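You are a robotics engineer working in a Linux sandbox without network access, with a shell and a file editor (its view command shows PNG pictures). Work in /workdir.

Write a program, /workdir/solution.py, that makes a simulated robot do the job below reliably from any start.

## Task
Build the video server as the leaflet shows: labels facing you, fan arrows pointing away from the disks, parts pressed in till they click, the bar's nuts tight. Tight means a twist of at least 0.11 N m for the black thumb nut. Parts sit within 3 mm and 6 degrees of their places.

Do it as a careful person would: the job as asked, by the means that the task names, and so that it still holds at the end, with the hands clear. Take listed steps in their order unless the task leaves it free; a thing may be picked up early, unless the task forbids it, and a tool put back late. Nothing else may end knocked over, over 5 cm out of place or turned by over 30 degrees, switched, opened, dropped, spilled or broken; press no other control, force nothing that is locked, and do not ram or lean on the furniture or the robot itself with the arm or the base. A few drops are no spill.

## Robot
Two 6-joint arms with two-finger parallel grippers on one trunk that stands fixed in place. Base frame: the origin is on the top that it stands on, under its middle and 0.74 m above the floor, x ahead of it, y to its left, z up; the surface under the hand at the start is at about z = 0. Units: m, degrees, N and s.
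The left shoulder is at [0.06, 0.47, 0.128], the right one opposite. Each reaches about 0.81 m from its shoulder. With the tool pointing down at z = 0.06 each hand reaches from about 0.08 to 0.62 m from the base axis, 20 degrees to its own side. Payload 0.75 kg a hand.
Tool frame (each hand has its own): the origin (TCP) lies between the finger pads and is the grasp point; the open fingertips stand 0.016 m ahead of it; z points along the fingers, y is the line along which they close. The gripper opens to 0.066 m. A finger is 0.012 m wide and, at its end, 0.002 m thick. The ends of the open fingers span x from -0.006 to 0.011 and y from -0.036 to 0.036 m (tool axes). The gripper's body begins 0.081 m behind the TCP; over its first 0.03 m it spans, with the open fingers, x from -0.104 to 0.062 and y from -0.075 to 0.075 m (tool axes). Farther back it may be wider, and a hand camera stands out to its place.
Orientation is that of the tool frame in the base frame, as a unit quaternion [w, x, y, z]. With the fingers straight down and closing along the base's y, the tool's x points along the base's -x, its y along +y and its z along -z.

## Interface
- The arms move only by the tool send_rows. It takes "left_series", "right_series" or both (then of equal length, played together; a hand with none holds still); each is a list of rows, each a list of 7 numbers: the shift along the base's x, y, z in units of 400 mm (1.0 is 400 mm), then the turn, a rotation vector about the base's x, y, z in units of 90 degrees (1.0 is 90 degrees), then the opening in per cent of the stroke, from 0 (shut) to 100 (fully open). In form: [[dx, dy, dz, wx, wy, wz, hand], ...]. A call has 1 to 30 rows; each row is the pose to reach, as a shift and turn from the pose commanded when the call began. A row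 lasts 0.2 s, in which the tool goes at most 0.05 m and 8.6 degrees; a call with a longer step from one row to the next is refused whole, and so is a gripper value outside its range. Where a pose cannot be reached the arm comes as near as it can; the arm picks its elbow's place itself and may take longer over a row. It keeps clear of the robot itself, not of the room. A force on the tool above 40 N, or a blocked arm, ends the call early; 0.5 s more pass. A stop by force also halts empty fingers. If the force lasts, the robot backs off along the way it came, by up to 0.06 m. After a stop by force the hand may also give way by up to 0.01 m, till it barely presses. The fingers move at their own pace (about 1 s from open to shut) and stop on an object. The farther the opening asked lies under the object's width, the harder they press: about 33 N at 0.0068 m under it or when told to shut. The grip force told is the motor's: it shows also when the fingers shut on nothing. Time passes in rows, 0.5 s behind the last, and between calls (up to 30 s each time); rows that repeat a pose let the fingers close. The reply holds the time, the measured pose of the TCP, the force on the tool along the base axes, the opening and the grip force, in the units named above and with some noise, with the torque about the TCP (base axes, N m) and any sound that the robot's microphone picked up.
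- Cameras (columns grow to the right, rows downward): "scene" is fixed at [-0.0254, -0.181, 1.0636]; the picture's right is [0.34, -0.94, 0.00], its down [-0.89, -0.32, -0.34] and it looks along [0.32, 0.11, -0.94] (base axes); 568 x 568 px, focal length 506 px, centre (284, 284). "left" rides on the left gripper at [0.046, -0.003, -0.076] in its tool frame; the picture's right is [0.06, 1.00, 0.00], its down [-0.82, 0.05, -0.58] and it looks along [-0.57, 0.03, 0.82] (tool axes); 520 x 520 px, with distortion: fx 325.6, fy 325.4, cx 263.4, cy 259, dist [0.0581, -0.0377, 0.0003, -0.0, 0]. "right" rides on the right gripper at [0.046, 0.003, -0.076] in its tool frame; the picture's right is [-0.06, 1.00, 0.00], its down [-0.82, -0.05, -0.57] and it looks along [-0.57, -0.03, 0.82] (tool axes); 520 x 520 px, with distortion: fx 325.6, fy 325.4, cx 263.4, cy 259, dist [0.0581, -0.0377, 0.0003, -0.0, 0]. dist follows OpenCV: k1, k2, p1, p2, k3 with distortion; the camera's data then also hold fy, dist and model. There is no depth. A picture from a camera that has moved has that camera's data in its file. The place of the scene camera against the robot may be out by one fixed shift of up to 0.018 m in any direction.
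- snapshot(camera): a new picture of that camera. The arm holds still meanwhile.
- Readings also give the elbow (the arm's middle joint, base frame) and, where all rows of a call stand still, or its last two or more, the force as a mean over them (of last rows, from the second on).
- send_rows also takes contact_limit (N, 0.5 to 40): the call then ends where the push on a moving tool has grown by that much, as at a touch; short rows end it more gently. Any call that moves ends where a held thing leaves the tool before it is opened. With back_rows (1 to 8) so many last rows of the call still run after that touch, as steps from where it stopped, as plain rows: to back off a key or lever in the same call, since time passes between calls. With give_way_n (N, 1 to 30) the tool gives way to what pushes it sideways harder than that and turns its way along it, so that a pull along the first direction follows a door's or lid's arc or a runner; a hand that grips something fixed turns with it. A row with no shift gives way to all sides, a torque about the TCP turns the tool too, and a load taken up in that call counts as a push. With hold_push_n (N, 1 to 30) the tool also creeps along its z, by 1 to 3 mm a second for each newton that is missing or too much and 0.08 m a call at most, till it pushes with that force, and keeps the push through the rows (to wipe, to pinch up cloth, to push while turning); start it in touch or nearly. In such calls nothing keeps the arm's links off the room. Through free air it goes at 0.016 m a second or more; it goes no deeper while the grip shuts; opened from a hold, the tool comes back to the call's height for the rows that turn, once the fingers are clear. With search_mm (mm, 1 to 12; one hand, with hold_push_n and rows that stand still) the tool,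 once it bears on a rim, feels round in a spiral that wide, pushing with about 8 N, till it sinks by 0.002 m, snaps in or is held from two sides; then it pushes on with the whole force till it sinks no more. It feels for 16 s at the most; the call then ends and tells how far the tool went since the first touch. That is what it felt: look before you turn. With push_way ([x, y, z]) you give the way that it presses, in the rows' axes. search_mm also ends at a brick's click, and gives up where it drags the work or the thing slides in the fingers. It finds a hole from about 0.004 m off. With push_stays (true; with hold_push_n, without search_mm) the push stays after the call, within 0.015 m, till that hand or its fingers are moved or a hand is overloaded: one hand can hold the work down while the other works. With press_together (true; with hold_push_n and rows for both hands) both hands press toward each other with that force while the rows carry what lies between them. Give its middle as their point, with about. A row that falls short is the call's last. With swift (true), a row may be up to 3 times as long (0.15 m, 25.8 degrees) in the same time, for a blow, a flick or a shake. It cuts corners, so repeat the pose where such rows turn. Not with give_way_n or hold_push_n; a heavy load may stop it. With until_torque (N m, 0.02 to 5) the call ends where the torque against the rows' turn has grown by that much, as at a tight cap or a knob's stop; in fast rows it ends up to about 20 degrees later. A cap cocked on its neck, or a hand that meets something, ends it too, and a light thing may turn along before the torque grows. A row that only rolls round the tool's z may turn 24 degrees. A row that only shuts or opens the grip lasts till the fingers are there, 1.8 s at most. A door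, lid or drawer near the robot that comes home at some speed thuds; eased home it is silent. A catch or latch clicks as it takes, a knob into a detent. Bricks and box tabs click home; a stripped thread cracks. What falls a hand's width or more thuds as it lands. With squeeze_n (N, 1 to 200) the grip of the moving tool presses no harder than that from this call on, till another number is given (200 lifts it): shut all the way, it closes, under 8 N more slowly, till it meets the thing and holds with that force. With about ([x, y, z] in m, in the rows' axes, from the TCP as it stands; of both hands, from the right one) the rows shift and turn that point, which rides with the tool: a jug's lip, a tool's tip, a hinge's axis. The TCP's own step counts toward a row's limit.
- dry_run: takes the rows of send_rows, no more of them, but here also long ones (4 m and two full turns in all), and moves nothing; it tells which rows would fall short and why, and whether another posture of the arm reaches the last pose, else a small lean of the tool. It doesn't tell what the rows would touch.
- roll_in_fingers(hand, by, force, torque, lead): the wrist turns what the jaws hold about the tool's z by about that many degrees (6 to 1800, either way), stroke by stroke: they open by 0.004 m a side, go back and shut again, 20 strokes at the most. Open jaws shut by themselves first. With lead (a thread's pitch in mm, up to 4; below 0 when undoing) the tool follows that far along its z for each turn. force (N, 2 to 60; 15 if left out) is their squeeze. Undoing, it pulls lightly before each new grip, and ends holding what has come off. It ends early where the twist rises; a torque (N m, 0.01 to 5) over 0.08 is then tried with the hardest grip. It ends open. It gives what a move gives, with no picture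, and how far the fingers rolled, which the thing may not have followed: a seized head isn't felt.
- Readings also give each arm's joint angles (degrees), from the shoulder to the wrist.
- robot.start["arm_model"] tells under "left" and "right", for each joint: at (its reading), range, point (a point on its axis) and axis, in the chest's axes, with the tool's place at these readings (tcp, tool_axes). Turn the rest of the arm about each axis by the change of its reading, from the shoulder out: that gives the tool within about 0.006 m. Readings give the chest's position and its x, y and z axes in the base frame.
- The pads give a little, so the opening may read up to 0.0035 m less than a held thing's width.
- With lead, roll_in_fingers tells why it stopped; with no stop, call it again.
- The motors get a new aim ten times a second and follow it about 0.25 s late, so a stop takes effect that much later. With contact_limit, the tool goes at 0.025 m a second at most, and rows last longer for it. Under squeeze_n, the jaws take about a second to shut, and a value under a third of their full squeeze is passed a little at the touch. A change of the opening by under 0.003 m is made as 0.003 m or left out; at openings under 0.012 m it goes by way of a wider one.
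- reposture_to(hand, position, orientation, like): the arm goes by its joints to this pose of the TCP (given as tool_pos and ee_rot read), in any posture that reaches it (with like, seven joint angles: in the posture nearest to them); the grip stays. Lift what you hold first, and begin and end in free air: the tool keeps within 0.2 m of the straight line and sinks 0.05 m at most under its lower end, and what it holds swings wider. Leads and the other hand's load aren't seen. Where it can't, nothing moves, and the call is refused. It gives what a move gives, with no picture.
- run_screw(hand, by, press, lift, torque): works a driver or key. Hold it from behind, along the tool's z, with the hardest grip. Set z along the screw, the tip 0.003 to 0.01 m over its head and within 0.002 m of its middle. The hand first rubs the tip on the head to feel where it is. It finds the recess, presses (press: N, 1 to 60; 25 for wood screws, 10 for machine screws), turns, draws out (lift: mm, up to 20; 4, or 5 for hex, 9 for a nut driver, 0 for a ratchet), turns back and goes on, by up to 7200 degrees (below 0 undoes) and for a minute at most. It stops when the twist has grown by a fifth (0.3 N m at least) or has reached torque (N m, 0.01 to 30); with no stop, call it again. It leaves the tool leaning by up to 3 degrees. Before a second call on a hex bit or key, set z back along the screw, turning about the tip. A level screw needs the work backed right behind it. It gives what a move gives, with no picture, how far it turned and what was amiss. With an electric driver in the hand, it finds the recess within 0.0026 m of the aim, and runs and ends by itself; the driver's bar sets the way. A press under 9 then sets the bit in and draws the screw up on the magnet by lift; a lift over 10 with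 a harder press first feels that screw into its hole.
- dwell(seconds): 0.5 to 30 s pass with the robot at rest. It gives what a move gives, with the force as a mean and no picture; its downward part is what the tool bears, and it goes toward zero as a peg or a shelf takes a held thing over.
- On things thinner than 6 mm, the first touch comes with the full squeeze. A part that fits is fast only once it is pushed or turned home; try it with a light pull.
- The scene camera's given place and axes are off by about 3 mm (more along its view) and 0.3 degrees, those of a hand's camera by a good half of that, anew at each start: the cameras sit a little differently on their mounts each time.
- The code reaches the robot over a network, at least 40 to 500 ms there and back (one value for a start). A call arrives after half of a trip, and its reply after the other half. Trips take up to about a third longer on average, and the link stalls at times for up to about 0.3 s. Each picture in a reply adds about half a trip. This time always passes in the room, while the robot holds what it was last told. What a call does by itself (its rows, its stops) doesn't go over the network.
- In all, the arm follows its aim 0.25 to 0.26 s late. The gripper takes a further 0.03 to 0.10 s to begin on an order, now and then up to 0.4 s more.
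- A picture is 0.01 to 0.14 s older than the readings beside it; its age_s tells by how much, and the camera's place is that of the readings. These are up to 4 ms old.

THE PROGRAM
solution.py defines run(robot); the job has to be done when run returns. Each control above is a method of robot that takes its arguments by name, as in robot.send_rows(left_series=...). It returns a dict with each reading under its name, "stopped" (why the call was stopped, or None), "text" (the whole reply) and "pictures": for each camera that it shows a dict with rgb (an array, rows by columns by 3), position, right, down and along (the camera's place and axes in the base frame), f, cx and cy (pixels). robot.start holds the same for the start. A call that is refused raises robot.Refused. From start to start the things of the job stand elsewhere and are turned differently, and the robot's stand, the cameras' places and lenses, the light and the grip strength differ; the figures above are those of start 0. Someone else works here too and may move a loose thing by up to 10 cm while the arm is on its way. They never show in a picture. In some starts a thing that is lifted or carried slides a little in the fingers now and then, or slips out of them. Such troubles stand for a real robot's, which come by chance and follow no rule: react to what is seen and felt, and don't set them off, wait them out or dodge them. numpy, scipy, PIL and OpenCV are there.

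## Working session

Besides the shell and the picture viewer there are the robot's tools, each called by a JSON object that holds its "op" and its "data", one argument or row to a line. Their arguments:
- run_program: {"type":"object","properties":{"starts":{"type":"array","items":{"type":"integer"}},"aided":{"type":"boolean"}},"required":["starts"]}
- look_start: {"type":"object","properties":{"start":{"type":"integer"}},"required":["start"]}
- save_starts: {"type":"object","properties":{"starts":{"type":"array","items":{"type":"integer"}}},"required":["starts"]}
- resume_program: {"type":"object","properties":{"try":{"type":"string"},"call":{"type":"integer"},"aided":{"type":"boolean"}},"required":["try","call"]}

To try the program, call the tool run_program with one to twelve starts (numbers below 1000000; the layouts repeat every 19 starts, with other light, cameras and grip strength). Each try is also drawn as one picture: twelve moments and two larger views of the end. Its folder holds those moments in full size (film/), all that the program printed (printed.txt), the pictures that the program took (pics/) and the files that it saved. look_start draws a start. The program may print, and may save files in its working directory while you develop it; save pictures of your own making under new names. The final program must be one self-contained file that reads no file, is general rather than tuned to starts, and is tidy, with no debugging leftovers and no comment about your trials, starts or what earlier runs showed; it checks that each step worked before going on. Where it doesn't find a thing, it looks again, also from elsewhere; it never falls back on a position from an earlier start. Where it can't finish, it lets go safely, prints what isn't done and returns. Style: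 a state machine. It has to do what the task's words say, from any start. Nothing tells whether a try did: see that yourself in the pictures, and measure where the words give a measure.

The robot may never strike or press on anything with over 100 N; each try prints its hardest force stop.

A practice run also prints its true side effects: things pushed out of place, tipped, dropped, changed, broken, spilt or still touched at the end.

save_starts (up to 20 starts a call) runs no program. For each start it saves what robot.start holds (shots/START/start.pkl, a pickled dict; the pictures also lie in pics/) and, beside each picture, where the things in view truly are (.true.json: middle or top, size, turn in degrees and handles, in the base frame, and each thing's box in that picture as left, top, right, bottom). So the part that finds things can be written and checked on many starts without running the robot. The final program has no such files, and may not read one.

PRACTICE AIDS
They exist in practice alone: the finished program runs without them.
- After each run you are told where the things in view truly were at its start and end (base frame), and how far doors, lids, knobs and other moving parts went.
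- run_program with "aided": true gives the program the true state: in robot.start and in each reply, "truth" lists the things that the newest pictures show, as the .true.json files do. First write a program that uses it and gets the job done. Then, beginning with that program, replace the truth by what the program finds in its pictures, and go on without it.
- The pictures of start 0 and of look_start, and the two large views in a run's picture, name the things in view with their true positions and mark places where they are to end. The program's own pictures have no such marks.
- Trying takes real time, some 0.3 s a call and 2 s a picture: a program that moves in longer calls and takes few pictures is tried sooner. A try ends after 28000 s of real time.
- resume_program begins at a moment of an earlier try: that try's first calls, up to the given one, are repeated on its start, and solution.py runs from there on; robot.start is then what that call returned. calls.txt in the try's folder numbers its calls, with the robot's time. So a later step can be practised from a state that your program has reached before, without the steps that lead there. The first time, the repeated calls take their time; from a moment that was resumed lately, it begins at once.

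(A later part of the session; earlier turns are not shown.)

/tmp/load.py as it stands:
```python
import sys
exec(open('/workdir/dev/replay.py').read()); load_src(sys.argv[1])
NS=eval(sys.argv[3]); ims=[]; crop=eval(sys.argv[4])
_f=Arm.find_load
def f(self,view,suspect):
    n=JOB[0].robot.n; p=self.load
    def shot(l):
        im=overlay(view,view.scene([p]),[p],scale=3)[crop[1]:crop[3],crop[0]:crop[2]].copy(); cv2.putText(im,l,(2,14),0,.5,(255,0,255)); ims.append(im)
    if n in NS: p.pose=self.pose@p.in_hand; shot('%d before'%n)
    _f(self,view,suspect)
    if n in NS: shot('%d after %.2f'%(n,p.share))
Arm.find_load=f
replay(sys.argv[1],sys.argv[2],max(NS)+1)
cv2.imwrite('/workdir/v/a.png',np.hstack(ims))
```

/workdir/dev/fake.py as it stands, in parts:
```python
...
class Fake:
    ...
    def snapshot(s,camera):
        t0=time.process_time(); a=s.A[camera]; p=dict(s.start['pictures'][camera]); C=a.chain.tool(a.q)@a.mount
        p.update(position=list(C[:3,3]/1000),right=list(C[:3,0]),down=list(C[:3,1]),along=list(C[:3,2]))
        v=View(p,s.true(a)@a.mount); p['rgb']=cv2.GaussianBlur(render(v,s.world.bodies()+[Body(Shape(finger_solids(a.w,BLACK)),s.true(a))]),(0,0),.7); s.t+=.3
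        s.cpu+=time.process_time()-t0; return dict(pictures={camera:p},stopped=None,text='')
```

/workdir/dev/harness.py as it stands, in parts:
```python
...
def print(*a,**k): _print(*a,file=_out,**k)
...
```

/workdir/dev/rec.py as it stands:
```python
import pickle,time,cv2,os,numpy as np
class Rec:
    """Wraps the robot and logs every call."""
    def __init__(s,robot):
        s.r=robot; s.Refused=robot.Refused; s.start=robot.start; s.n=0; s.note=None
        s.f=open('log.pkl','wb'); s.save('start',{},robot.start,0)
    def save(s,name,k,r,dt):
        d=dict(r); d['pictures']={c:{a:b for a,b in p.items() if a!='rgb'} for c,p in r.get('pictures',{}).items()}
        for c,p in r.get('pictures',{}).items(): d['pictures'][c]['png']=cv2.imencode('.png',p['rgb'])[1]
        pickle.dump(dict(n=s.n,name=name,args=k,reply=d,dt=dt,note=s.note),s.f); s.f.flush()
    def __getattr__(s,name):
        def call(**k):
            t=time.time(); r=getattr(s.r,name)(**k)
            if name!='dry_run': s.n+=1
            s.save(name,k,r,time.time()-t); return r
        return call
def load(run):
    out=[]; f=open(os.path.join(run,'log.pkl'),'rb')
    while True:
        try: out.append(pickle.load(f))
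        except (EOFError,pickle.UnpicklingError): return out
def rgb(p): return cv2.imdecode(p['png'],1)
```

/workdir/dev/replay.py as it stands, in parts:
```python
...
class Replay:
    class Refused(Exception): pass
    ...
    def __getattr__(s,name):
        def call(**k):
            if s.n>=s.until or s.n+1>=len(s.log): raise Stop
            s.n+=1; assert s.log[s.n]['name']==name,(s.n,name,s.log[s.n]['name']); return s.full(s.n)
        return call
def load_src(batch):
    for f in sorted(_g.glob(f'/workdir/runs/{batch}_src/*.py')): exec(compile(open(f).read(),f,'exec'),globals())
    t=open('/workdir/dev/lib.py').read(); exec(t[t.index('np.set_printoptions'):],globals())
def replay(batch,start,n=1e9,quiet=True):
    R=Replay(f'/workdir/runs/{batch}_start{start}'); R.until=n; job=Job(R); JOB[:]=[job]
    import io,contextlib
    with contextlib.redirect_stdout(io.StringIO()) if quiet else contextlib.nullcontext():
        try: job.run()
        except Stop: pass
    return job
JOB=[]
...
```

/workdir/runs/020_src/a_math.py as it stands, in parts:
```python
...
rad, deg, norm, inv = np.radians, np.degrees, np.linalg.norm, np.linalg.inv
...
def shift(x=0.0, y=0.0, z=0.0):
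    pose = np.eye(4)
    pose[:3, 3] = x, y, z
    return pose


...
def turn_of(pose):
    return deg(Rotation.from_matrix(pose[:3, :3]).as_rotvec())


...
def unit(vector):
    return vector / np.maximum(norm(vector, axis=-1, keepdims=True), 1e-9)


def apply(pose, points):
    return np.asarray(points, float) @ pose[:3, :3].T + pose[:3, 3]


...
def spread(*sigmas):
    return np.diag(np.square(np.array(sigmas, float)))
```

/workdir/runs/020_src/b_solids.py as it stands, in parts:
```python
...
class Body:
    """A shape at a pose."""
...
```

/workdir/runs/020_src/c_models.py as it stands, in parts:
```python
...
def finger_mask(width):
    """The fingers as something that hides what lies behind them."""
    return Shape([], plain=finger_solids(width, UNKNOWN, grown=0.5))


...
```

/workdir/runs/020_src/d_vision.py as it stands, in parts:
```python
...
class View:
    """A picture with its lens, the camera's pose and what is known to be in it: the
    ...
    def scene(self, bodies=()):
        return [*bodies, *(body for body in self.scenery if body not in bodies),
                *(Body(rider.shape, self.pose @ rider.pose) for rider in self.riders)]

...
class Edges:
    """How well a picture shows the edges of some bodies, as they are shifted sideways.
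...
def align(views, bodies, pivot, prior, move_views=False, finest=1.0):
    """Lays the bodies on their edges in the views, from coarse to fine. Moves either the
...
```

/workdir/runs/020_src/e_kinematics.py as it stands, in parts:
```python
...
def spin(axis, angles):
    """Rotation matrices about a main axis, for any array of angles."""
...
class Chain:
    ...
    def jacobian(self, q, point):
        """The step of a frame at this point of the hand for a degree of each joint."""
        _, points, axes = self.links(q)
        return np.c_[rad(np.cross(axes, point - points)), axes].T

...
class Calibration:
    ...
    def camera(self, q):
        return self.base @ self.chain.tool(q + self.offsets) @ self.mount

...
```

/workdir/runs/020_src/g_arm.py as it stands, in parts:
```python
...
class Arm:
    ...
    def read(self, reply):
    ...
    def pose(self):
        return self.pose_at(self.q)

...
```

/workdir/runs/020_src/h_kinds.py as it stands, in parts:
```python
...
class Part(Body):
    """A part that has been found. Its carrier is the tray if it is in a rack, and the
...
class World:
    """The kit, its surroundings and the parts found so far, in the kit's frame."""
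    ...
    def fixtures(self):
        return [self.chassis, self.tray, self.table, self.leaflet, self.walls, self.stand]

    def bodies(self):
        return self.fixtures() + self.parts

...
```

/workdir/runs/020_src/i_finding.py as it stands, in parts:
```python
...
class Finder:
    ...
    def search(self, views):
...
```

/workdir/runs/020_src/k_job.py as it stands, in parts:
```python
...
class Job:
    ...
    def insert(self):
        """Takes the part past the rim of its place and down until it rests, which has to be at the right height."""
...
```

View /workdir/v/a.png

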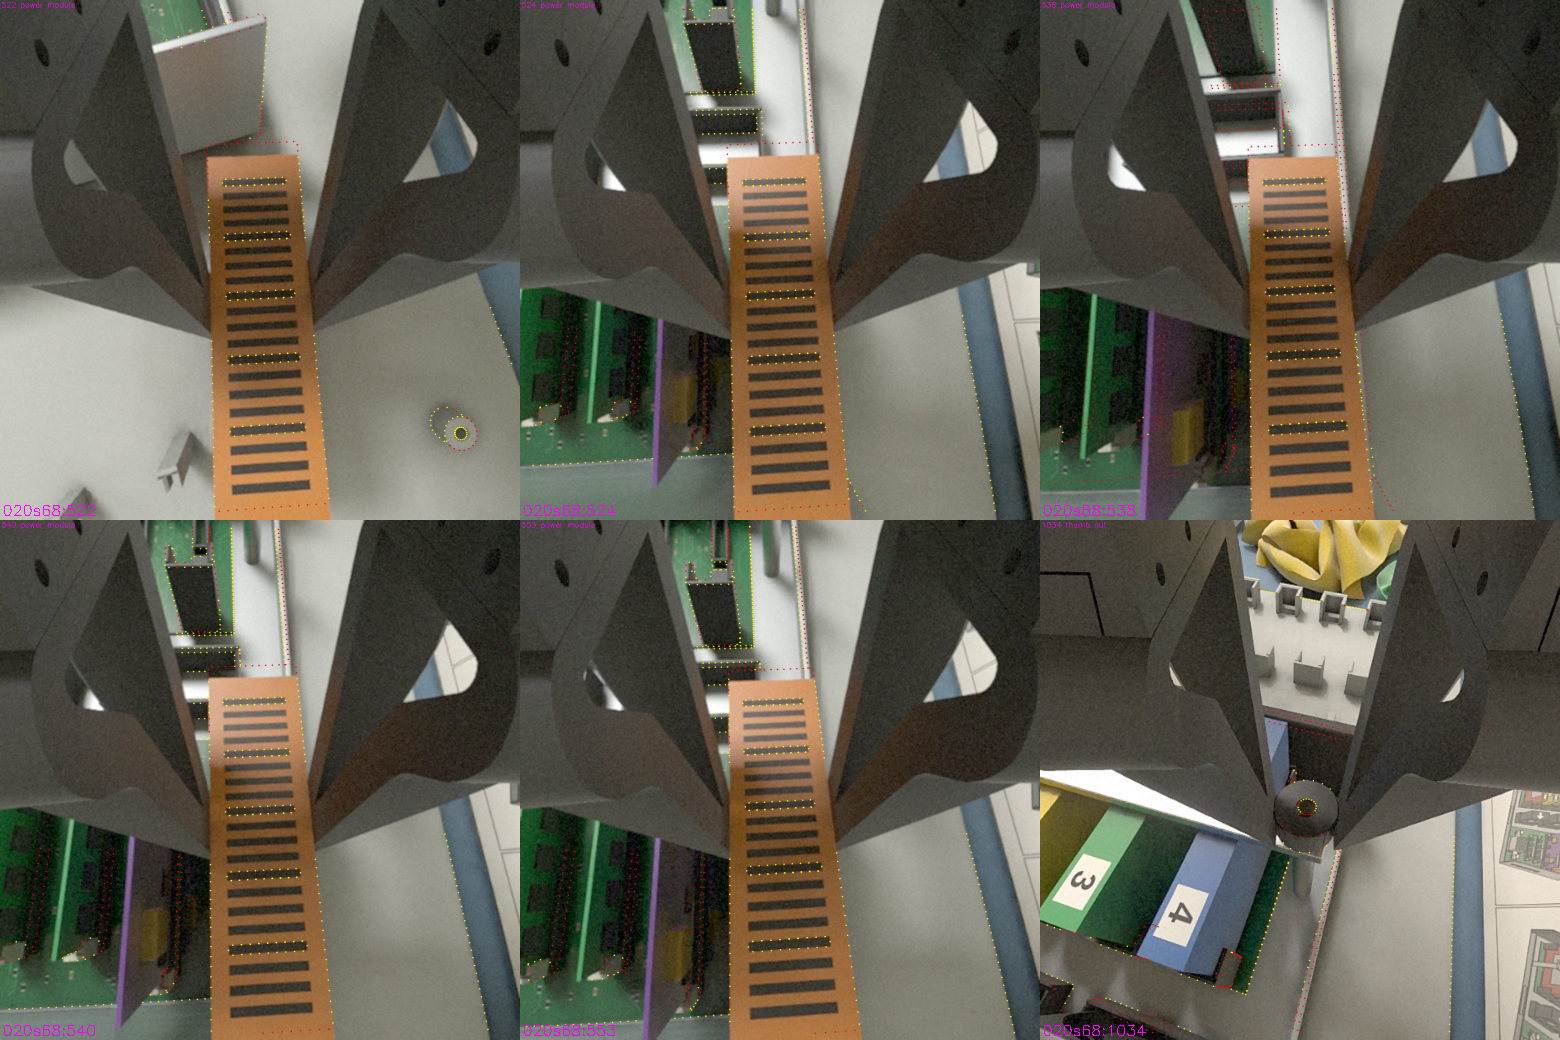

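```bash
cd /workdir; cat > /tmp/slides.py <<'E'
import glob,re,numpy as np,collections
for d in sorted(glob.glob('/workdir/runs/0*_start*')):
    b=int(d.split('/')[-1][:3])
    if b<12: continue
    try: L=open(d+'/out.txt').read().split('\n')
    except: continue
    name='';out=[];n=0
    for l in L:
        m=re.search(r' plan +(.*?) (left|right) w(\d+) ->(\w+).*tilt (\S+)',l)
        if m: name=m.group(1)[-12:]+' w'+m.group(3)+' '+m.group(5)
        m=re.search(r'^ *(\d+).* carry +share (\S+) in hand \[(.*?)\]',l)
        if m:
            v=np.array(m.group(3).split(),float); n+=1
            if np.hypot(v[0],v[2])>2.8 or abs(v[4])>4: out.append('   %s %s sh %s x %.1f z %.1f p %.1f'%(m.group(1),name,m.group(2),v[0],v[2],v[4]))
        if 'left the tool |' in l or 'not in the hand' in l: out.append('   LOST '+name)
    if n>10: print(d.split('/')[-1],n); print('\n'.join(out)) if out else 0
E
python /tmp/slides.py
```

```text
012_start1 24
   89 push pin w13 0/0 sh 0.80 x -2.6 z 3.8 p 2.6
012_start3 31
   100 push pin w13 45/45 sh 0.90 x -2.5 z 10.9 p 12.0
012_start4 18
   88 push pin w13 53/38 sh 0.90 x -1.6 z 4.0 p -4.3
   228 emory module w4 1/0 sh 0.69 x -3.9 z 5.4 p -9.1
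013_start25 26
   272 power module w46 53/38 sh 0.88 x 3.9 z 6.0 p 7.7
013_start28 30
   349 yellow disk w15 5/5 sh 1.00 x 4.2 z 2.2 p 2.5
017_start29 24
   804 thumb nut w20 25/25 sh 0.33 x 1.4 z -2.7 p -0.8
017_start30 25
   280 power module w46 45/45 sh 0.80 x 3.8 z 3.8 p 1.6
018_start31 20
018_start33 24
020_start68 40
   302 power module w46 45/45 sh 0.96 x 1.4 z 3.8 p -0.7
   507 power module w46 45/45 sh 0.70 x -2.7 z 1.2 p 1.2
   522 power module w26 60/30 sh 0.85 x -0.7 z 2.9 p 7.1
   591 power module w26 8/8 sh 0.86 x 2.1 z 7.2 p 0.6
   653 power module w26 7/8 sh 0.81 x 5.8 z 11.2 p 0.3
020_start70 32
   1472 thumb nut w20 0/0 sh 0.95 x -0.5 z -2.9 p -0.6
020_start72 22
020_start73 22
020_start74 14
   LOST a power card w1 6/6
020_start75 33
   153 push pin w13 15/0 sh 0.54 x -2.2 z 9.0 p -12.4
   178 push pin w13 52/38 sh 0.75 x -0.2 z 4.4 p 2.0
   201 push pin w13 45/45 sh 0.84 x -1.9 z 4.3 p -3.3
```

```bash
cd /workdir; f=$(ls shots/0/pics/*right*.true.json | head -1); python - <<E
import json
d=json.load(open("$f"))
d=d if isinstance(d,list) else d.get('things',d)
for t in d[:40]:
    if 'card' in str(t)[:80] or 'memory' in str(t)[:80]: print(str(t)[:420])
E
ls runs | tail -12; ls runs/020_start74 | grep -v jpg; head -3 runs/020_start74/calls.txt; cat dev/harness.py | head -70
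```

```text
{'name': 'memory module', 'centre': [0.23, -0.325, 0.023], 'size': [0.068, 0.004, 0.03], 'yaw': -90.0, 'tilt': 0, 'foot_top_z': [0.008, 0.038]}
{'name': 'memory module', 'centre': [0.272, -0.325, 0.023], 'size': [0.068, 0.004, 0.03], 'yaw': -90.0, 'tilt': 0, 'foot_top_z': [0.008, 0.038], 'box': [-1, 11, 57, 22]}
{'name': 'camera power card', 'centre': [0.317, -0.33, 0.034], 'size': [0.092, 0.01, 0.052], 'yaw': -90.0, 'tilt': 0, 'foot_top_z': [0.008, 0.06], 'box': [-3, 75, 82, 94]}
019_start52
019_start53
019_start54
019_start55
019_start56
020_src
020_start68
020_start70
020_start72
020_start73
020_start74
020_start75
calls.txt
film
film.png
log.pkl
out.txt
pics
printed.txt
solution.py
1 0.9 s reposture_to
2 3.4 s send_rows
3 4.2 s reposture_to
import sys,time,pickle,traceback; sys.path.insert(0,'/workdir/dev')
exec(open('/workdir/dev/lib.py').read())
from rec import Rec
_out=open('out.txt','w',buffering=1); _print=print
def print(*a,**k): _print(*a,file=_out,**k)
def extra(r): return [l for l in r['text'].split('\n') if not l.startswith(('left_','right_','chest','time_s','left joints','right joints'))]
_n=[0]
def shot(view,name,bodies=None,**k):
    _n[0]+=1; cv2.imwrite('o%03d_%s.jpg'%(_n[0],name),overlay(view,view.scene(bodies or []),bodies or view.scenery,label=name,**k),[1,90])
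def guarded(f):
    def run(robot):
        try: f(Rec(robot))
        except Exception: print(traceback.format_exc()); _print('EXC',traceback.format_exc()[-300:])
    return run
def truth(start=None):
    """true parts in the kit frame: list of (name, centre, yaw, tilt)"""
    import json,glob
    if start is None: start=int(os.getcwd().split('start')[-1]) if 'start' in os.getcwd() else 1
    T=[]
    for f in glob.glob(f'/workdir/shots/{start%19}/pics/*.true.json'):
        for t in json.load(open(f))['things']:
            c=np.array(t['centre'])*1e3
            if not any(n==t['name'] and norm(c-d)<3 for n,d,*_ in T): T.append((t['name'],c,t.get('yaw'),t.get('tilt')))
    o=[c for n,c,*_ in T if n=='disk clamp bar'][0]-[10,205,20]; o[2]=0
    return [(n,c-o,y,t) for n,c,y,t in T]
```

```bash
cd /workdir; python /tmp/load.py 020 74 "(253,495)" "(560,380,980,1560)"; cp v/a.png v/b.png; python /tmp/load.py 020 70 "(169,195,367)" "(650,380,890,1560)"; python - <<'E'
import cv2,numpy as np
a=cv2.imread('/workdir/v/b.png'); b=cv2.imread('/workdir/v/a.png')
w=a.shape[1]//4
cv2.imwrite('/workdir/v/a.png',np.hstack([a[:,:w],b[:,:240],b[:,480:720],b[:,960:1200]]))
E
```

```text
(no output)
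```

View /workdir/v/a.png

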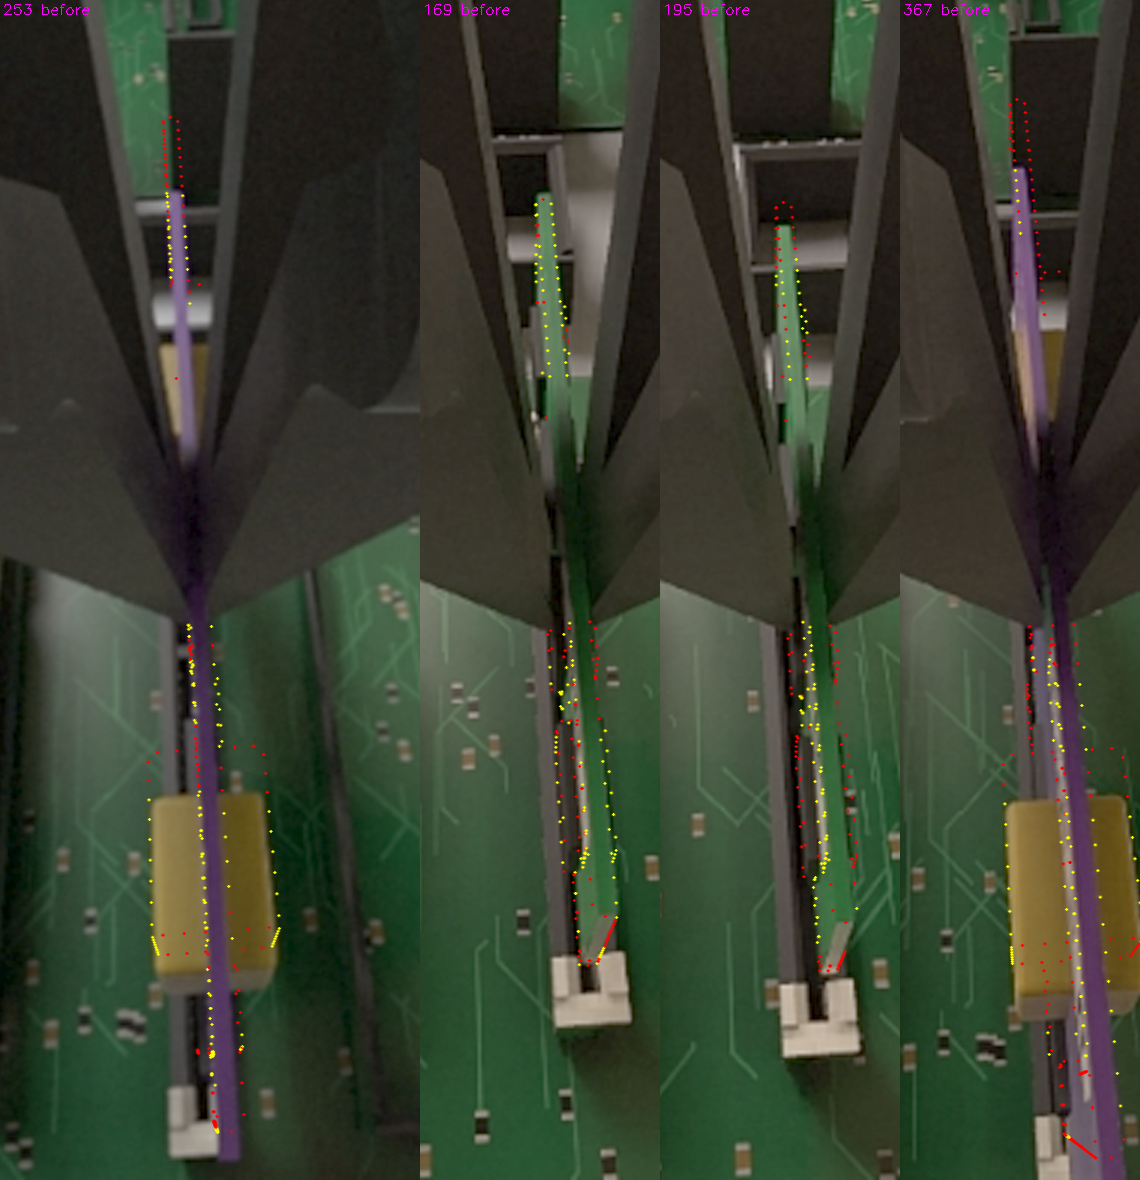

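```bash
cd /workdir; mkdir -p dev/loads; cat > /tmp/mkloads.py <<'E'
import sys,pickle
exec(open('/workdir/dev/replay.py').read()); b,s=sys.argv[1].split('s'); load_src(b)
D=[]; _f=Arm.find_load
def f(self,view,*a):
    p=self.load; J=JOB[0]; w=self.world; n=J.robot.n
    pic=J.robot.log[n]['reply']['pictures'][self.side]
    d=dict(run=sys.argv[1],n=n,pic=pic,view=view.pose.copy(),tool=self.pose,mount=self.mount,width=self.width,kind=p.kind.name,before=p.in_hand.copy(),grip=J.transfer.grip,
           kit=[x.pose for x in w.fixtures()],parts=[(q.kind.name,q.pose) for q in w.parts if q is not p],evidence=p.evidence.copy(),role=J.transfer.role)
    r=_f(self,view,*a); d['after']=p.in_hand.copy(); d['share']=p.share; D.append(d); return r
Arm.find_load=f
try: replay(b,s,int(sys.argv[2]) if len(sys.argv)>2 else 1e9)
except Exception as e: print(sys.argv[1],'EXC',repr(e)[:100])
pickle.dump(D,open('/workdir/dev/loads/%s.pkl'%sys.argv[1],'wb')); print(sys.argv[1],len(D))
E
ls -d runs/01[2-9]_s* | tr '\n' ' '; (for r in 020s68 020s70 "020s74 1452" 020s73 020s75 018s31 018s33 017s29 017s30 013s25 013s28 012s3 012s4; do echo $r; done) | timeout 570 xargs -P2 -L1 python /tmp/mkloads.py
```

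```text
runs/012_src runs/012_start0 runs/012_start1 runs/012_start2 runs/012_start3 runs/012_start4 runs/012_start7 runs/013_src runs/013_start24 runs/013_start25 runs/013_start27 runs/013_start28 runs/014_start27 runs/015_start27 runs/015_start28 runs/016_src runs/016_start29 runs/016_start30 runs/017_src runs/017_start29 runs/017_start30 runs/018_src runs/018_start31 runs/018_start32 runs/018_start33 runs/018_start34 runs/019_src runs/019_start49 runs/019_start50 runs/019_start51 runs/019_start52 runs/019_start53 runs/019_start54 runs/019_start55 runs/019_start56 020s70 41
020s74 21
020s73 22
020s75 EXC AssertionError((64, 'reposture_to', 'send_rows'))
020s75 1
018s31 20
018s33 23
017s29 EXC AssertionError((55, 'reposture_to', 'send_rows'))
017s29 1
020s68 43
017s30 EXC AssertionError((54, 'send_rows', 'reposture_to'))
017s30 1
013s25 28
013s28 29
012s3 34
```

```bash
cd /workdir; (timeout 400 python /tmp/mkloads.py 012s4 260 > /tmp/o.txt 2>&1 &) ; cat dev/lib.py; cat dev/rec.py | head -50; cat src/f_relief.py | head -100; cat /tmp/ed.py
```

```text
import glob as _g
for _f in sorted(_g.glob('/workdir/src/*.py')): exec(compile(open(_f).read(),_f,'exec'))
np.set_printoptions(suppress=True,precision=2,linewidth=170)
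def render(view,scene,step=1):
    u,v=np.meshgrid(np.arange(0,view.size[0],step),np.arange(0,view.size[1],step))
    d,h,c=view.cast(scene,view.slopes(np.stack([u,v],-1).reshape(-1,2)))
    return np.nan_to_num(c.reshape(u.shape+(3,)),nan=60).clip(0,255).astype(np.uint8)
def overlay(view,scene,bodies=None,scale=2,crop=None,gamma=0.6,label=None):
    im=cv2.resize(view.rgb,None,fx=scale,fy=scale,interpolation=cv2.INTER_CUBIC); im=np.ascontiguousarray((255*(im/255.)**gamma).astype(np.uint8)[...,::-1])
    e=Edges(view,scene,scene if bodies is None else bodies,np.zeros(3),most=4000)
    if e.count:
        l=e.likeness_at(np.zeros((1,6)))[:,0]
        for p,a in zip(view.project(e.points),l): cv2.circle(im,tuple((((p+.5)*scale-.5)*8).astype(int)),7,(0,255,255) if a>0.55 else (0,0,255),-1,cv2.LINE_AA,3)
    if crop is not None:
        c,h=crop; c=view.project(np.array(c,float)); im=cv2.getRectSubPix(im,(int(2*h*scale),)*2,tuple(((c+.5)*scale-.5).tolist()))
    im=np.ascontiguousarray(im[::-1,::-1])
    if label: cv2.putText(im,str(label),(2,14),0,.5,(255,0,255))
    return im
def sheet(ims,cols,path='/workdir/v/a.png'):
    ims=list(ims)
    while len(ims)%cols: ims.append(np.zeros_like(ims[0]))
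    cv2.imwrite(path,np.vstack([np.hstack(ims[i:i+cols]) for i in range(0,len(ims),cols)]))
import pickle,time,cv2,os,numpy as np
class Rec:
    """Wraps the robot and logs every call."""
    def __init__(s,robot):
        s.r=robot; s.Refused=robot.Refused; s.start=robot.start; s.n=0; s.note=None
        s.f=open('log.pkl','wb'); s.save('start',{},robot.start,0)
    def save(s,name,k,r,dt):
        d=dict(r); d['pictures']={c:{a:b for a,b in p.items() if a!='rgb'} for c,p in r.get('pictures',{}).items()}
        for c,p in r.get('pictures',{}).items(): d['pictures'][c]['png']=cv2.imencode('.png',p['rgb'])[1]
        pickle.dump(dict(n=s.n,name=name,args=k,reply=d,dt=dt,note=s.note),s.f); s.f.flush()
    def __getattr__(s,name):
        def call(**k):
            t=time.time(); r=getattr(s.r,name)(**k)
            if name!='dry_run': s.n+=1
            s.save(name,k,r,time.time()-t); return r
        return call
def load(run):
    out=[]; f=open(os.path.join(run,'log.pkl'),'rb')
    while True:
        try: out.append(pickle.load(f))
        except (EOFError,pickle.UnpicklingError): return out
def rgb(p): return cv2.imdecode(p['png'],1)
# ----------------------------------------------------------------------------
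# Keeping clear of things: a height map, and points on the hand's skin
# ----------------------------------------------------------------------------

BARE, TIGHT, ROOMY, NEAR, TRAVEL = range(5)


def skin(solids, spacing):
    """Points on the edges and faces of some solids."""
    points = [Shape(solids, spacing).points]
    for solid in solids:
        low, high = solid.corners.min(0), solid.corners.max(0)
        axes = [np.linspace(a, b, int((b - a) / spacing) + 2) for a, b in zip(low, high)]
        grid = np.stack(np.meshgrid(*axes), -1).reshape(-1, 3)
        depth = (grid @ solid.planes[:, :3].T - solid.planes[:, 3]).max(1)
        points += [grid[(depth < 0.01) & (depth > -0.6 * spacing)], solid.corners]
    points = np.vstack(points)
    return points[np.unique(np.rint(points / (0.7 * spacing)), axis=0, return_index=True)[1]]


@functools.lru_cache(64)
def hand_skin(width):
    """Points on the hand, and how fine a clearance each is given: 0 at the fingertips."""
    fingers = finger_solids(width, BLACK)
    tips, rest = skin(fingers[::len(FINGER_SECTIONS) - 1], 2.8), skin(fingers, 7)
    corners = np.vstack([solid.corners for solid in fingers])
    groups = (np.vstack([tips[tips[:, 2] > -5], corners[corners[:, 2] > 0]]), rest[rest[:, 2] <= -5],
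              np.vstack([skin(HAND_BODY, 16), *(solid.corners for solid in HAND_BODY)]))
    return np.vstack(groups).astype(np.float32), np.repeat(range(3), [len(g) for g in groups])


class Relief:
    """The heights of some bodies on a millimetre grid, and the same grown sideways."""

    LOW, SIZE = np.array([-480, -720]), (1020, 1440)
    RADII = (0, 2, 4, 10, 20, 40)
    MAPS = np.array([[0, 1, 2], [1, 2, 3], [2, 3, 4], [2, 2, 3], [3, 3, 4]])
    HEADROOM = np.array([[0.3, 1.5, 5], [0.6, 2.5, 7], [0.6, 4, 12], [7, 7, 9], [10, 10, 16]], np.float32)

    def __init__(self, bodies, ground=None):
        self.heights = np.zeros(self.SIZE, np.uint8) if ground is None else ground.heights.copy()
        for body in bodies:
            for solid in body.shape.solids:
                self.draw(solid, body.pose)

    def draw(self, solid, pose):
        corners = apply(pose, solid.corners)
        flat = corners[:, :2] - self.LOW
        low = np.clip(np.rint(flat.min(0)), 0, self.SIZE).astype(int)
        high = np.clip(np.rint(flat.max(0)) + 1, 0, self.SIZE).astype(int)
        if corners[:, 2].max() < 0.5 or (high <= low).any():
            return
        mask = np.zeros(high - low, np.uint8)
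        cv2.fillConvexPoly(mask, cv2.convexHull(np.rint((flat - low)[:, ::-1] * 8).astype(np.int32)), 1, shift=3)
        x, y = np.ogrid[low[0]:high[0], low[1]:high[1]]
        top = np.full(mask.shape, corners[:, 2].max(), np.float32)
        for normal, offset in zip(solid.planes[:, :3] @ pose[:3, :3].T, solid.planes[:, 3]):
            if 0.3 < normal[2] < 0.9999:
                level = offset + normal @ pose[:3, 3] - normal[0] * (x + self.LOW[0]) - normal[1] * (y + self.LOW[1])
                top = np.minimum(top, level / normal[2])
        window = self.heights[low[0]:high[0], low[1]:high[1]]
        np.maximum(window, np.clip(np.rint(top), 0, 255).astype(np.uint8) * mask, out=window)

    def grown(self):
        kernels = [cv2.getStructuringElement(kind, (3, 3)) for kind in (cv2.MORPH_CROSS, cv2.MORPH_RECT)]
        maps, heights = [self.heights], self.heights
        for radius in range(1, self.RADII[-1] + 1):
            heights = cv2.dilate(heights, kernels[radius % 5 in (2, 4)])
            if radius in self.RADII:
                maps.append(heights)
        return np.array(maps).ravel()

    def height(self, x, y, maps=0):
        i = np.clip((x + (0.5 - float(self.LOW[0]))).astype(np.int32), 0, self.SIZE[0] - 1)
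        j = np.clip((y + (0.5 - float(self.LOW[1]))).astype(np.int32), 0, self.SIZE[1] - 1)
        cells = self.grown if np.any(maps) else self.heights.ravel()
        return cells[i * self.SIZE[1] + j + np.int32(self.heights.size) * np.asarray(maps, np.int32)]

    def above(self, poses, points, maps=0, headroom=0):
        """For each pose, how far the lowest of its points lies above the heights."""
        points = np.vstack([points.T, np.ones(len(points))]).astype(np.float32)
        poses, gaps = np.asarray(poses, np.float32).reshape(-1, 4, 4), [np.zeros(0)]
        for k in range(0, len(poses), 64):
            x, y, z = (poses[k:k + 64, axis] @ points for axis in range(3))
            heights = self.height(x, y, maps)
            gaps.append((z - headroom - np.where(heights == 255, np.float32(400), heights)).min(1))
        return np.concatenate(gaps)

    def admits(self, poses, width, ease):
        """Whether the hand is clear at each of these tool poses."""
        points, kinds = hand_skin(round(width))
        maps, headroom = self.MAPS[ease][kinds], self.HEADROOM[ease][kinds]
        free = self.above(poses, points[::9], maps[::9], headroom[::9]) > 0
        free[free] = self.above(poses[free], points, maps, headroom) > 0
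        return free


import glob
def ed(n,a,b,count=1):
    f=glob.glob(f'/workdir/src/{n}_*.py')[0]; t=open(f).read(); assert t.count(a)==count,(n,t.count(a),a[:60]); open(f,'w').write(t.replace(a,b))
def between(n,a,z,b):
    """replace from a up to (not including) z"""
    f=glob.glob(f'/workdir/src/{n}_*.py')[0]; t=open(f).read(); assert t.count(a)==1,(n,t.count(a),a[:60]); i=t.index(a); j=t.index(z,i+len(a)) if z else len(t); open(f,'w').write(t[:i]+b+t[j:])
```

```bash
cd /workdir; cat /tmp/o.txt; python - <<'E'
t=open('/workdir/dev/rec.py').read()
t=t.replace("""            t=time.time(); r=getattr(s.r,name)(**k)
""","""            t=time.time()
            try: r=getattr(s.r,name)(**k)
            except s.Refused as e:
                s.save('refused',k,dict(text=str(e)),0); raise
""")
t=t.replace("""        try: out.append(pickle.load(f))
""","""        try:
            d=pickle.load(f)
            if d['name']=='refused': out[-1].setdefault('refusals',[]).append(d)
            else: out.append(d)
""")
open('/workdir/dev/rec.py','w').write(t)
t=open('/workdir/dev/replay.py').read()
t=t.replace("""            s.n+=1; assert""","""            if s.log[s.n].get('refusals'): raise s.Refused(s.log[s.n]['refusals'].pop(0)['reply']['text'])
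            s.n+=1; assert""")
open('/workdir/dev/replay.py','w').write(t)
E
cat > dev/loadset.py <<'E'
"""In-hand pictures for offline work."""
import sys,pickle,glob,time; sys.path.insert(0,'/workdir/dev')
exec(open('/workdir/dev/lib.py').read()); import rec
KINDS={k.name:k for k,_ in STEPS}
DATA=[d for f in sorted(glob.glob('/workdir/dev/loads/*.pkl')) for d in pickle.load(open(f,'rb'))]
def get(run,n): return next(d for d in DATA if d['run']==run and d['n']==n)
def setup(d,in_hand=None):
    w=World()
    for b,p in zip(w.fixtures(),d['kit']): b.pose=p
    w.parts=[Part(KINDS[n],p) for n,p in d['parts']]
    part=Part(KINDS[d['kind']],d['tool']@d['before']); part.in_hand=d['before'] if in_hand is None else in_hand; part.pose=d['tool']@part.in_hand; part.evidence=d['evidence'].copy(); w.parts.append(part)
    view=View(dict(d['pic'],rgb=rec.rgb(d['pic'])),d['view'],w.bodies(),[Body(finger_mask(round(d['width'])),inv(d['mount']))])
    return view,part,d['tool']
def slide_of(a,b):
    """x, z, pitch about the pads from in-hand pose a to b"""
    pad=shift(*(TIP-6*Z)); m=inv(pad)@b@inv(a)@pad; return np.array([m[0,3],m[2,3],turn_of(m)[1]])
E
cat > /tmp/sl.py <<'E'
PAD = shift(*TIP - 6 * Z)
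def slides_of(steps):
    poses=np.tile(np.eye(4),(len(steps),1,1)); poses[:,:3,:3]=spin(1,steps[:,2]); poses[:,0,3],poses[:,2,3]=steps[:,0],steps[:,1]; return poses
def crossing(edges,pad):
    return edges.weight*np.clip(1-4*(unit(edges.jacobian[:,:3])@pad[:3,1])**2,0,1)
def search_slides(view,part,pad,tries=12000):
    edges=Edges(view,view.scene([part]),[part],pad[:3,3],reach=60)
    if not edges.count: return []
    weight=crossing(edges,pad); ids=np.flatnonzero(weight>0.1)
    if len(ids)>100: ids=ids[:100]
    if not len(ids): return []
    points=np.c_[apply(inv(pad),edges.points[ids]),np.ones(len(ids))].T.astype(np.float32); camera=(inv(view.pose)@pad)[:3]
    across=unit((edges.jacobian[ids,:3]@view.pose[:3,:3])[:,:2]).T.astype(np.float32)*np.float32(view.focal[0]/edges.pitch)
    def offsets(steps):
        local=(camera@slides_of(steps)).astype(np.float32)@points
        return (local[:,0]*across[0]+local[:,1]*across[1])/local[:,2]
    zero=offsets(np.zeros((1,3)))-len(edges.shifts)//2-0.5
    rng=np.random.default_rng(1); sig=np.array([5,6,12.]); steps=rng.normal(size=(tries,3))*sig+[0,3,0]
    like=(np.maximum(edges.likeness[ids],0)**2).astype(np.float32); like[:,[0,-1]]=0
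    for slack,scale in ((6,0.15),(3,0.06),(1,0.025),(0,0)):
        table=cv2.dilate(like,np.ones((1,2*slack+1)))
        index=np.clip((offsets(steps)-zero).astype(int),0,len(edges.shifts)-1)
        merit=table[np.arange(len(ids)),index]@weight[ids]*(1-0.01*((steps/sig)**2).sum(1))
        order=np.argsort(-merit); steps=steps[order]
        best=[]
        while len(best)<20 and len(steps):
            best.append(steps[0]); steps=steps[norm((steps-steps[0])/sig,axis=1)>0.25]
        best=np.array(best); steps=np.vstack([best,np.repeat(best,100,0)+scale*sig*rng.normal(size=(100*len(best),3))])
    return list(pad@slides_of(best[:4])@inv(pad)@part.pose)
def cross_score(view,part,pad):
    edges=Edges(view,view.scene([part]),[part],pad[:3,3],reach=1)
    if not edges.count: return 0,0
    w=crossing(edges,pad)+0.02*edges.weight; found=np.clip(edges.likeness.max(1)*2.5-0.75,0,1)
    return w@found/(w.sum()+0.3),w.sum()
def find_load(view,part,tool,log=None):
    pad=tool@PAD; axes=np.kron(np.eye(2),tool[:3,:3]); start=part.pose
    fit=align([view],[part],pad[:3,3],axes@spread(0.8,0.4,0.8,1,1.5,1)@axes.T)
    res=[(*cross_score(view,part,pad),fit.share,part.pose)]
    for part.pose in search_slides(view,part,pad):
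        fit=align([view],[part],pad[:3,3],axes@spread(1,0.3,1,0.7,2,0.7)@axes.T)
        res.append((*cross_score(view,part,pad),fit.share,part.pose))
    return res
E
cat > /tmp/t1.py <<'E'
exec(open('/workdir/dev/loadset.py').read()); exec(open('/tmp/sl.py').read())
for d in DATA:
    if not any(k in d['kind'] for k in sys.argv[1].split(',')): continue
    view,part,tool=setup(d); t=time.time(); res=find_load(view,part,tool)
    f=lambda r:'%.2f/%2.0f/%.2f %s'%(r[0],r[1],r[2],np.array2string(slide_of(d['before'],inv(tool)@r[3]),precision=1,separator=' ',max_line_width=99).replace('  ',' '))
    b=max(res[1:] or res,key=lambda r:r[0])
    print(d['run'],d['n'],d['kind'][-6:],'|',f(res[0]),'|',f(b),'%.1fs'%(time.time()-t))
E
grep -n "^def spin" -A8 src/a_math.py; python /tmp/t1.py memory,card
```

```text
012s4 12
012s3 214 module | 0.58/14/0.79 [-0.4 -0. -0.6] | 0.58/12/0.81 [ 0.1  2.9 -11.7] 0.3s
012s3 234 module | 0.42/14/0.69 [-0.4 -0.1 -0.4] | 0.41/14/0.68 [-0.4 -0.3 -0.1] 0.3s
012s3 251 r card | 0.79/30/0.69 [ 0.2 -0.2 -0.2] | 0.79/30/0.71 [ 0.2 -0.3 -0.3] 0.6s
012s4 207 module | 0.56/14/0.67 [-0.1 -0.1 -0.7] | 0.50/15/0.70 [ 0.1 0.8 -3.9] 0.3s
012s4 228 module | 0.32/14/0.68 [-0.1 0.1 -0.7] | 0.43/11/0.69 [ 4.6  2.4 -26.9] 0.3s
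012s4 230 module | 0.31/15/0.80 [-0.3 0.2 0.9] | 0.47/13/0.76 [ 1.4 -5.2 11.8] 0.3s
012s4 240 module | 0.37/15/0.78 [0.2 0. 0.6] | 0.43/17/0.76 [-0.1 2.5 -1.1] 0.3s
012s4 242 module | 0.30/15/0.78 [ 0.3 -0.  0.4] | 0.46/13/0.75 [ 0.4 -6.1 13. ] 0.3s
012s4 252 module | 0.21/15/0.73 [-0.2 -0.  0.7] | 0.32/17/0.70 [-2.3 4.9 -2.3] 0.3s
012s4 254 module | 0.21/15/0.78 [-0.2 0.1 0.5] | 0.42/13/0.72 [ 2.6 -0.3 -4.8] 0.3s
013s25 130 module | 0.46/14/0.71 [-0.3 -0.1 -0.3] | 0.45/15/0.72 [ 0.2 -0.1 -3.5] 0.3s
013s25 154 module | 0.60/14/0.64 [-0.3 -0. -0.9] | 0.61/14/0.66 [-0.3 0.3 -1.2] 0.3s
013s25 172 r card | 0.77/25/0.77 [ 0.1 -0.6 -0.3] | 0.77/25/0.75 [ 0.2 -0.8 -0.3] 0.4s
013s25 184 r card | 0.29/27/0.64 [-0.3 -0.8 -2.9] | 0.91/22/0.82 [ 3.3 -1.2 -8.7] 0.3s
013s25 186 r card | 0.29/27/0.61 [ 0.5 0.2 -1.4] | 0.79/22/0.75 [ 3.5 -0.1 -6. ] 0.3s
013s25 193 r card | 0.30/27/0.66 [ 0.6 0.2 -0.5] | 0.84/20/0.75 [ 3. -0.4 -3.7] 0.4s
013s25 195 r card | 0.69/27/0.71 [ 2.1 0.3 -0.9] | 0.82/20/0.74 [ 2.4 -0.8 -2.9] 0.4s
013s25 237 r card | 0.81/26/0.70 [-0.3 0.1 -0.8] | 0.81/26/0.70 [-0.3 0.2 -1. ] 0.4s
013s28 151 module | 0.42/12/0.80 [-0.1 0.4 -0.5] | 0.47/12/0.71 [ 1.1 -3.6 3.6] 0.3s
013s28 170 module | 0.75/12/0.78 [-0.1 0.5 -0.5] | 0.75/12/0.82 [-0.5 1.5 0.4] 0.3s
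013s28 190 r card | 0.71/25/0.76 [ 0.4 -0.9 -0.3] | 0.72/25/0.75 [ 0.5 -1.4 0.1] 0.4s
018s31 163 module | 0.46/12/0.76 [-0.1 0.4 -0.3] | 0.71/12/0.63 [ 3. -6.1 4.9] 0.3s
018s31 191 module | 0.68/12/0.73 [ 0.5 0.4 -0.2] | 0.70/15/0.68 [ 1.6 -0. -2.2] 0.3s
018s31 224 r card | 0.77/25/0.81 [ 0.6 -0.5 -0.1] | 0.76/25/0.81 [ 0.7 -0.8 0. ] 0.4s
018s33 205 module | 0.69/14/0.70 [-0.6 0.2 -0.5] | 0.73/14/0.71 [-0.5 -0.6 -0.9] 0.3s
018s33 232 module | 0.53/14/0.69 [ 0.3 0.4 -1.2] | 0.62/14/0.70 [ 0.6 0.5 -2.6] 0.3s
018s33 274 module | 0.39/14/0.71 [ 0.3 0.9 -0. ] | 0.45/14/0.76 [-0.5 3.7 -1.4] 0.3s
018s33 276 module | 0.39/14/0.77 [-0.1 0.6 0. ] | 0.52/12/0.65 [ 2.6 -9. -9.9] 0.3s
018s33 300 r card | 0.78/25/0.71 [ 0.3 -0.4 -0.2] | 0.79/25/0.71 [ 0.2 -0.2 -0.5] 0.4s
020s68 201 module | 0.46/14/0.75 [ 0.1 -0. -0.5] | 0.50/15/0.75 [ 0.6 0. -2.6] 0.3s
020s68 227 module | 0.56/14/0.60 [ 0.5 -0.2 -0.8] | 0.56/14/0.58 [ 0.3 -1.4 1.6] 0.3s
020s68 283 r card | 0.70/25/0.67 [ 0.5 -0.7 -0. ] | 0.71/25/0.64 [ 0.7 -1.6 0.4] 0.4s
020s70 169 module | 0.58/16/0.76 [-0.2 -0. -0.3] | 0.59/16/0.77 [ 0.2 0.1 -2.1] 0.3s
020s70 195 module | 0.46/14/0.65 [ 0.4 0.5 -0.8] | 0.58/11/0.65 [ 0.6  6.8 -10.8] 0.3s
020s70 251 module | 0.52/14/0.60 [ 0.1 -0.3 0.1] | 0.62/15/0.58 [-0.3 -3.9 3.3] 0.3s
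020s70 253 module | 0.54/14/0.66 [-0.3 0.2 -1.2] | 0.78/12/0.79 [ -0.3  2.7 -11.5] 0.3s
020s70 266 module | 0.66/15/0.66 [-0.3 -0.5 -2. ] | 0.72/12/0.73 [ 0.5 0.2 -8.3] 0.3s
020s70 268 module | 0.52/16/0.64 [ 0.2 -0. -0.8] | 0.81/12/0.77 [ 0.3 3.2 -9.9] 0.3s
020s70 286 module | 0.35/17/0.63 [ 0.1 -0.1 -0.6] | 0.77/12/0.79 [ 0.2  3.8 -14.3] 0.3s
020s70 288 module | 0.37/16/0.62 [-0.1 1. -0.1] | 0.63/12/0.67 [ 0.5 3.7 -9.4] 0.3s
020s70 299 module | 0.41/14/0.56 [-0.2 0.1 -1.1] | 0.63/12/0.66 [ 0.7  3.2 -14. ] 0.3s
020s70 301 module | 0.41/13/0.57 [ 0.2 0.3 -0.9] | 0.60/12/0.67 [ 0.8  3.5 -14.1] 0.3s
020s70 315 module | 0.36/13/0.57 [-0.4 0.3 -0.9] | 0.57/12/0.69 [ 1.  2.9 -15.6] 0.2s
020s70 317 module | 0.33/12/0.73 [-0.2 0.4 -0.5] | 0.57/12/0.68 [ 2.8 -3. -2.4] 0.3s
020s70 344 module | 0.63/15/0.64 [-0.2 0.1 0.7] | 0.65/15/0.59 [-0. -0.8 0.3] 0.3s
020s70 367 r card | 0.25/23/0.58 [1.7 0.7 0.2] | 0.74/23/0.73 [2.9 5.2 4.7] 0.4s
020s70 573 r card | 0.35/24/0.57 [ 1.2 -0.4 1.5] | 0.76/22/0.77 [ 1.6 3.5 12.8] 0.4s
020s70 575 r card | 0.37/23/0.63 [ 0.1 -0.1 0.3] | 0.78/22/0.75 [ 0.6 3.6 11. ] 0.4s
020s70 584 r card | 0.35/23/0.59 [-0.1 -0.1 0.6] | 0.77/23/0.74 [ 0.5 3.9 12.3] 0.4s
020s70 586 r card | 0.80/22/0.75 [-0.1 0.1 -0.1] | 0.80/22/0.76 [-0. -0.1 -0.1] 0.4s
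020s73 190 module | 0.44/16/0.76 [-0.1 0.2 -0.5] | 0.45/15/0.81 [-1.7 3.8 -6.7] 0.3s
020s73 226 module | 0.54/16/0.78 [-0.3 -0.1 -0.3] | 0.48/16/0.79 [ 0.1 -0.4 -1.9] 0.3s
020s73 257 r card | 0.73/24/0.76 [ 0.6 -0.5 -0.2] | 0.74/23/0.76 [ 1.1 -2.4 1.5] 0.3s
020s74 192 module | 0.57/10/0.64 [ 0.4 0.3 -0.1] | 0.66/12/0.66 [ 0.9 1.4 -3. ] 0.3s
020s74 221 module | 0.56/10/0.70 [-0.1 0.3 -0.2] | 0.64/12/0.74 [-0.4 3.4 -6.1] 0.3s
020s74 253 r card | 0.49/22/0.74 [ 1.6 1.3 -2.5] | 0.84/23/0.83 [1.9 8.3 1.7] 0.4s
020s74 495 r card | 0.38/22/0.66 [ 0.3 0.1 -0.5] | 0.80/24/0.85 [ 1.  6.1 12.6] 0.3s
020s74 497 r card | 0.55/21/0.55 [ 0.5 0.3 -0.9] | 0.75/24/0.69 [ 0.8 5.8 13.2] 0.3s
020s74 728 r card | 0.33/22/0.65 [0.5 0.1 0.2] | 0.72/22/0.68 [ 2.6 -5.7 2. ] 0.4s
020s74 730 r card | 0.59/20/0.67 [-0.2 0. -1.4] | 0.75/21/0.77 [-0.4 5.2 12.2] 0.3s
020s74 982 r card | 0.35/22/0.61 [ 0.2 -0.1 0.3] | 0.73/23/0.63 [ 2. -5.8 3.4] 0.3s
020s74 984 r card | 0.52/20/0.53 [-0.3 0.6 -0.6] | 0.69/22/0.75 [-0.8 7. 10.7] 0.4s
020s74 1169 r card | 0.40/26/0.49 [-0.6 0.1 -0.2] | 0.61/21/0.73 [-0.1 6.4 19.3] 0.4s
020s74 1171 r card | 0.46/26/0.48 [-0.1 0.1 -0. ] | 0.65/22/0.75 [ 0.6 5.5 20. ] 0.4s
020s74 1376 r card | 0.39/26/0.51 [0.1 0.2 0.1] | 0.58/22/0.69 [ 0.8 4.9 20.1] 0.4s
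020s74 1378 r card | 0.48/28/0.53 [-1.9 -0.5 -1.2] | 0.56/23/0.52 [-3.  8.6 -1.1] 0.4s
020s74 1450 r card | 0.08/21/0.32 [ 0.1 -0.2 0.5] | 0.17/25/0.39 [12.7 -2.4 -5.1] 0.3s
020s74 1452 r card | 0.04/27/0.20 [-0.1 -0.1 0.3] | 0.18/23/0.24 [ 8.3 1.5 12.2] 0.4s
```

```bash
cd /workdir; cat > solution.py <<'E'
def run(robot):
    r = robot.snapshot(camera="right")
    for t in r["truth"] if isinstance(r["truth"], list) else r["truth"]["things"]:
        if "card" in t["name"] or "memory" in t["name"]:
            print({k: v for k, v in t.items() if k not in ("size", "box")})
E
python - <<'E'
exec(open('/workdir/dev/loadset.py').read())
for r,n in (('020s74',253),('020s70',195),('020s70',367)):
    d=get(r,n); P=d['tool']@d['before']; print(r,n,P[:3,3].round(1),P[2,:3].round(3), d['tool'][:3,:3].round(2).tolist())
E
```

```text
020s74 253 [ 43.5 -90.   71.8] [0.01 0.   1.  ] [[0.01, -1.0, 0.01], [-1.0, -0.01, 0.0], [-0.0, -0.01, -1.0]]
020s70 195 [ 12.8 -87.4  62.6] [0.   0.01 1.  ] [[-0.01, -1.0, 0.0], [-1.0, 0.01, 0.0], [-0.0, -0.0, -1.0]]
020s70 367 [ 41.4 -88.3  73.9] [0. 0. 1.] [[0.0, -1.0, 0.0], [-1.0, -0.0, 0.0], [-0.0, -0.0, -1.0]]
```

{"op": "resume_program", "data": {
  "try": "020_start74",
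  "call": 253,
  "aided": true
}}

```text
start 74: the program ran to its end; ended at 318 s after 1 calls; force stops 0; side effects: nvr poe is still touched; picture: runs/021_start74/film.png
truly, at the start (base frame, m): disk clamp bar middle [0.295, 0.235, 0.02], turned -90.0 degrees; heat sink middle [0.414, -0.175, 0.022], turned -90.0 degrees; red disk drive middle [0.28, 0.335, 0.046], turned -90.0 degrees; yellow disk drive middle [0.369, 0.335, 0.046], turned -90.0 degrees; green disk drive middle [0.235, 0.335, 0.046], turned -90.0 degrees; blue disk drive middle [0.325, 0.335, 0.046], turned -90.0 degrees; black thumb nut middle [0.413, 0.196, 0.014], turned 43.0 degrees; case fan middle [0.23, -0.175, 0.038], turned -90.0 degrees; black thumb nut middle [0.567, 0.276, 0.006], turned 58.0 degrees; case fan middle [0.509, -0.385, 0.013], turned -82.0 degrees; memory module middle [0.23, -0.275, 0.023], turned -90.0 degrees; memory module middle [0.272, -0.275, 0.023], turned -90.0 degrees; camera power card middle [0.317, -0.28, 0.034], turned -90.0 degrees; power module middle [0.523, -0.245, 0.013], turned 51.0 degrees; video server chassis middle [0.285, 0.033, 0.058], turned -90.0 degrees; video server kit board middle [0.305, 0.03, 0.017], turned -90.0 degrees
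truly, at the end (base frame, m): disk clamp bar middle [0.295, 0.235, 0.02], turned -90.0 degrees; heat sink middle [0.221, -0.06, 0.034], turned -90.0 degrees; red disk drive middle [0.28, 0.335, 0.046], turned -90.0 degrees; yellow disk drive middle [0.369, 0.335, 0.046], turned -90.0 degrees; green disk drive middle [0.235, 0.335, 0.046], turned -90.0 degrees; blue disk drive middle [0.324, 0.335, 0.046], turned -90.0 degrees; black thumb nut middle [0.413, 0.196, 0.014], turned 43.0 degrees; case fan middle [0.23, -0.175, 0.038], turned -90.0 degrees; push pin middle [0.221, -0.024, 0.03], turned 129.0 degrees; black thumb nut middle [0.567, 0.276, 0.006], turned 58.0 degrees; case fan middle [0.509, -0.385, 0.013], turned -82.0 degrees; memory module middle [0.297, -0.06, 0.033], turned -90.0 degrees; memory module middle [0.269, -0.06, 0.033], turned -90.0 degrees; camera power card middle [0.328, -0.062, 0.062], turned -90.0 degrees; video server kit board middle [0.305, 0.03, 0.017], turned -90.0 degrees; video server chassis middle [0.285, 0.033, 0.058], turned -90.0 degrees
{'name': 'memory module', 'centre': [0.297, -0.06, 0.033], 'yaw': -90.0, 'tilt': 0, 'foot_top_z': [0.018, 0.048]}
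{'name': 'memory module', 'centre': [0.269, -0.06, 0.033], 'yaw': -90.0, 'tilt': 0, 'foot_top_z': [0.018, 0.048]}
{'name': 'camera power card', 'centre': [0.328, -0.062, 0.062], 'yaw': -90.0, 'tilt': 1, 'foot_top_z': [0.035, 0.089]}
```

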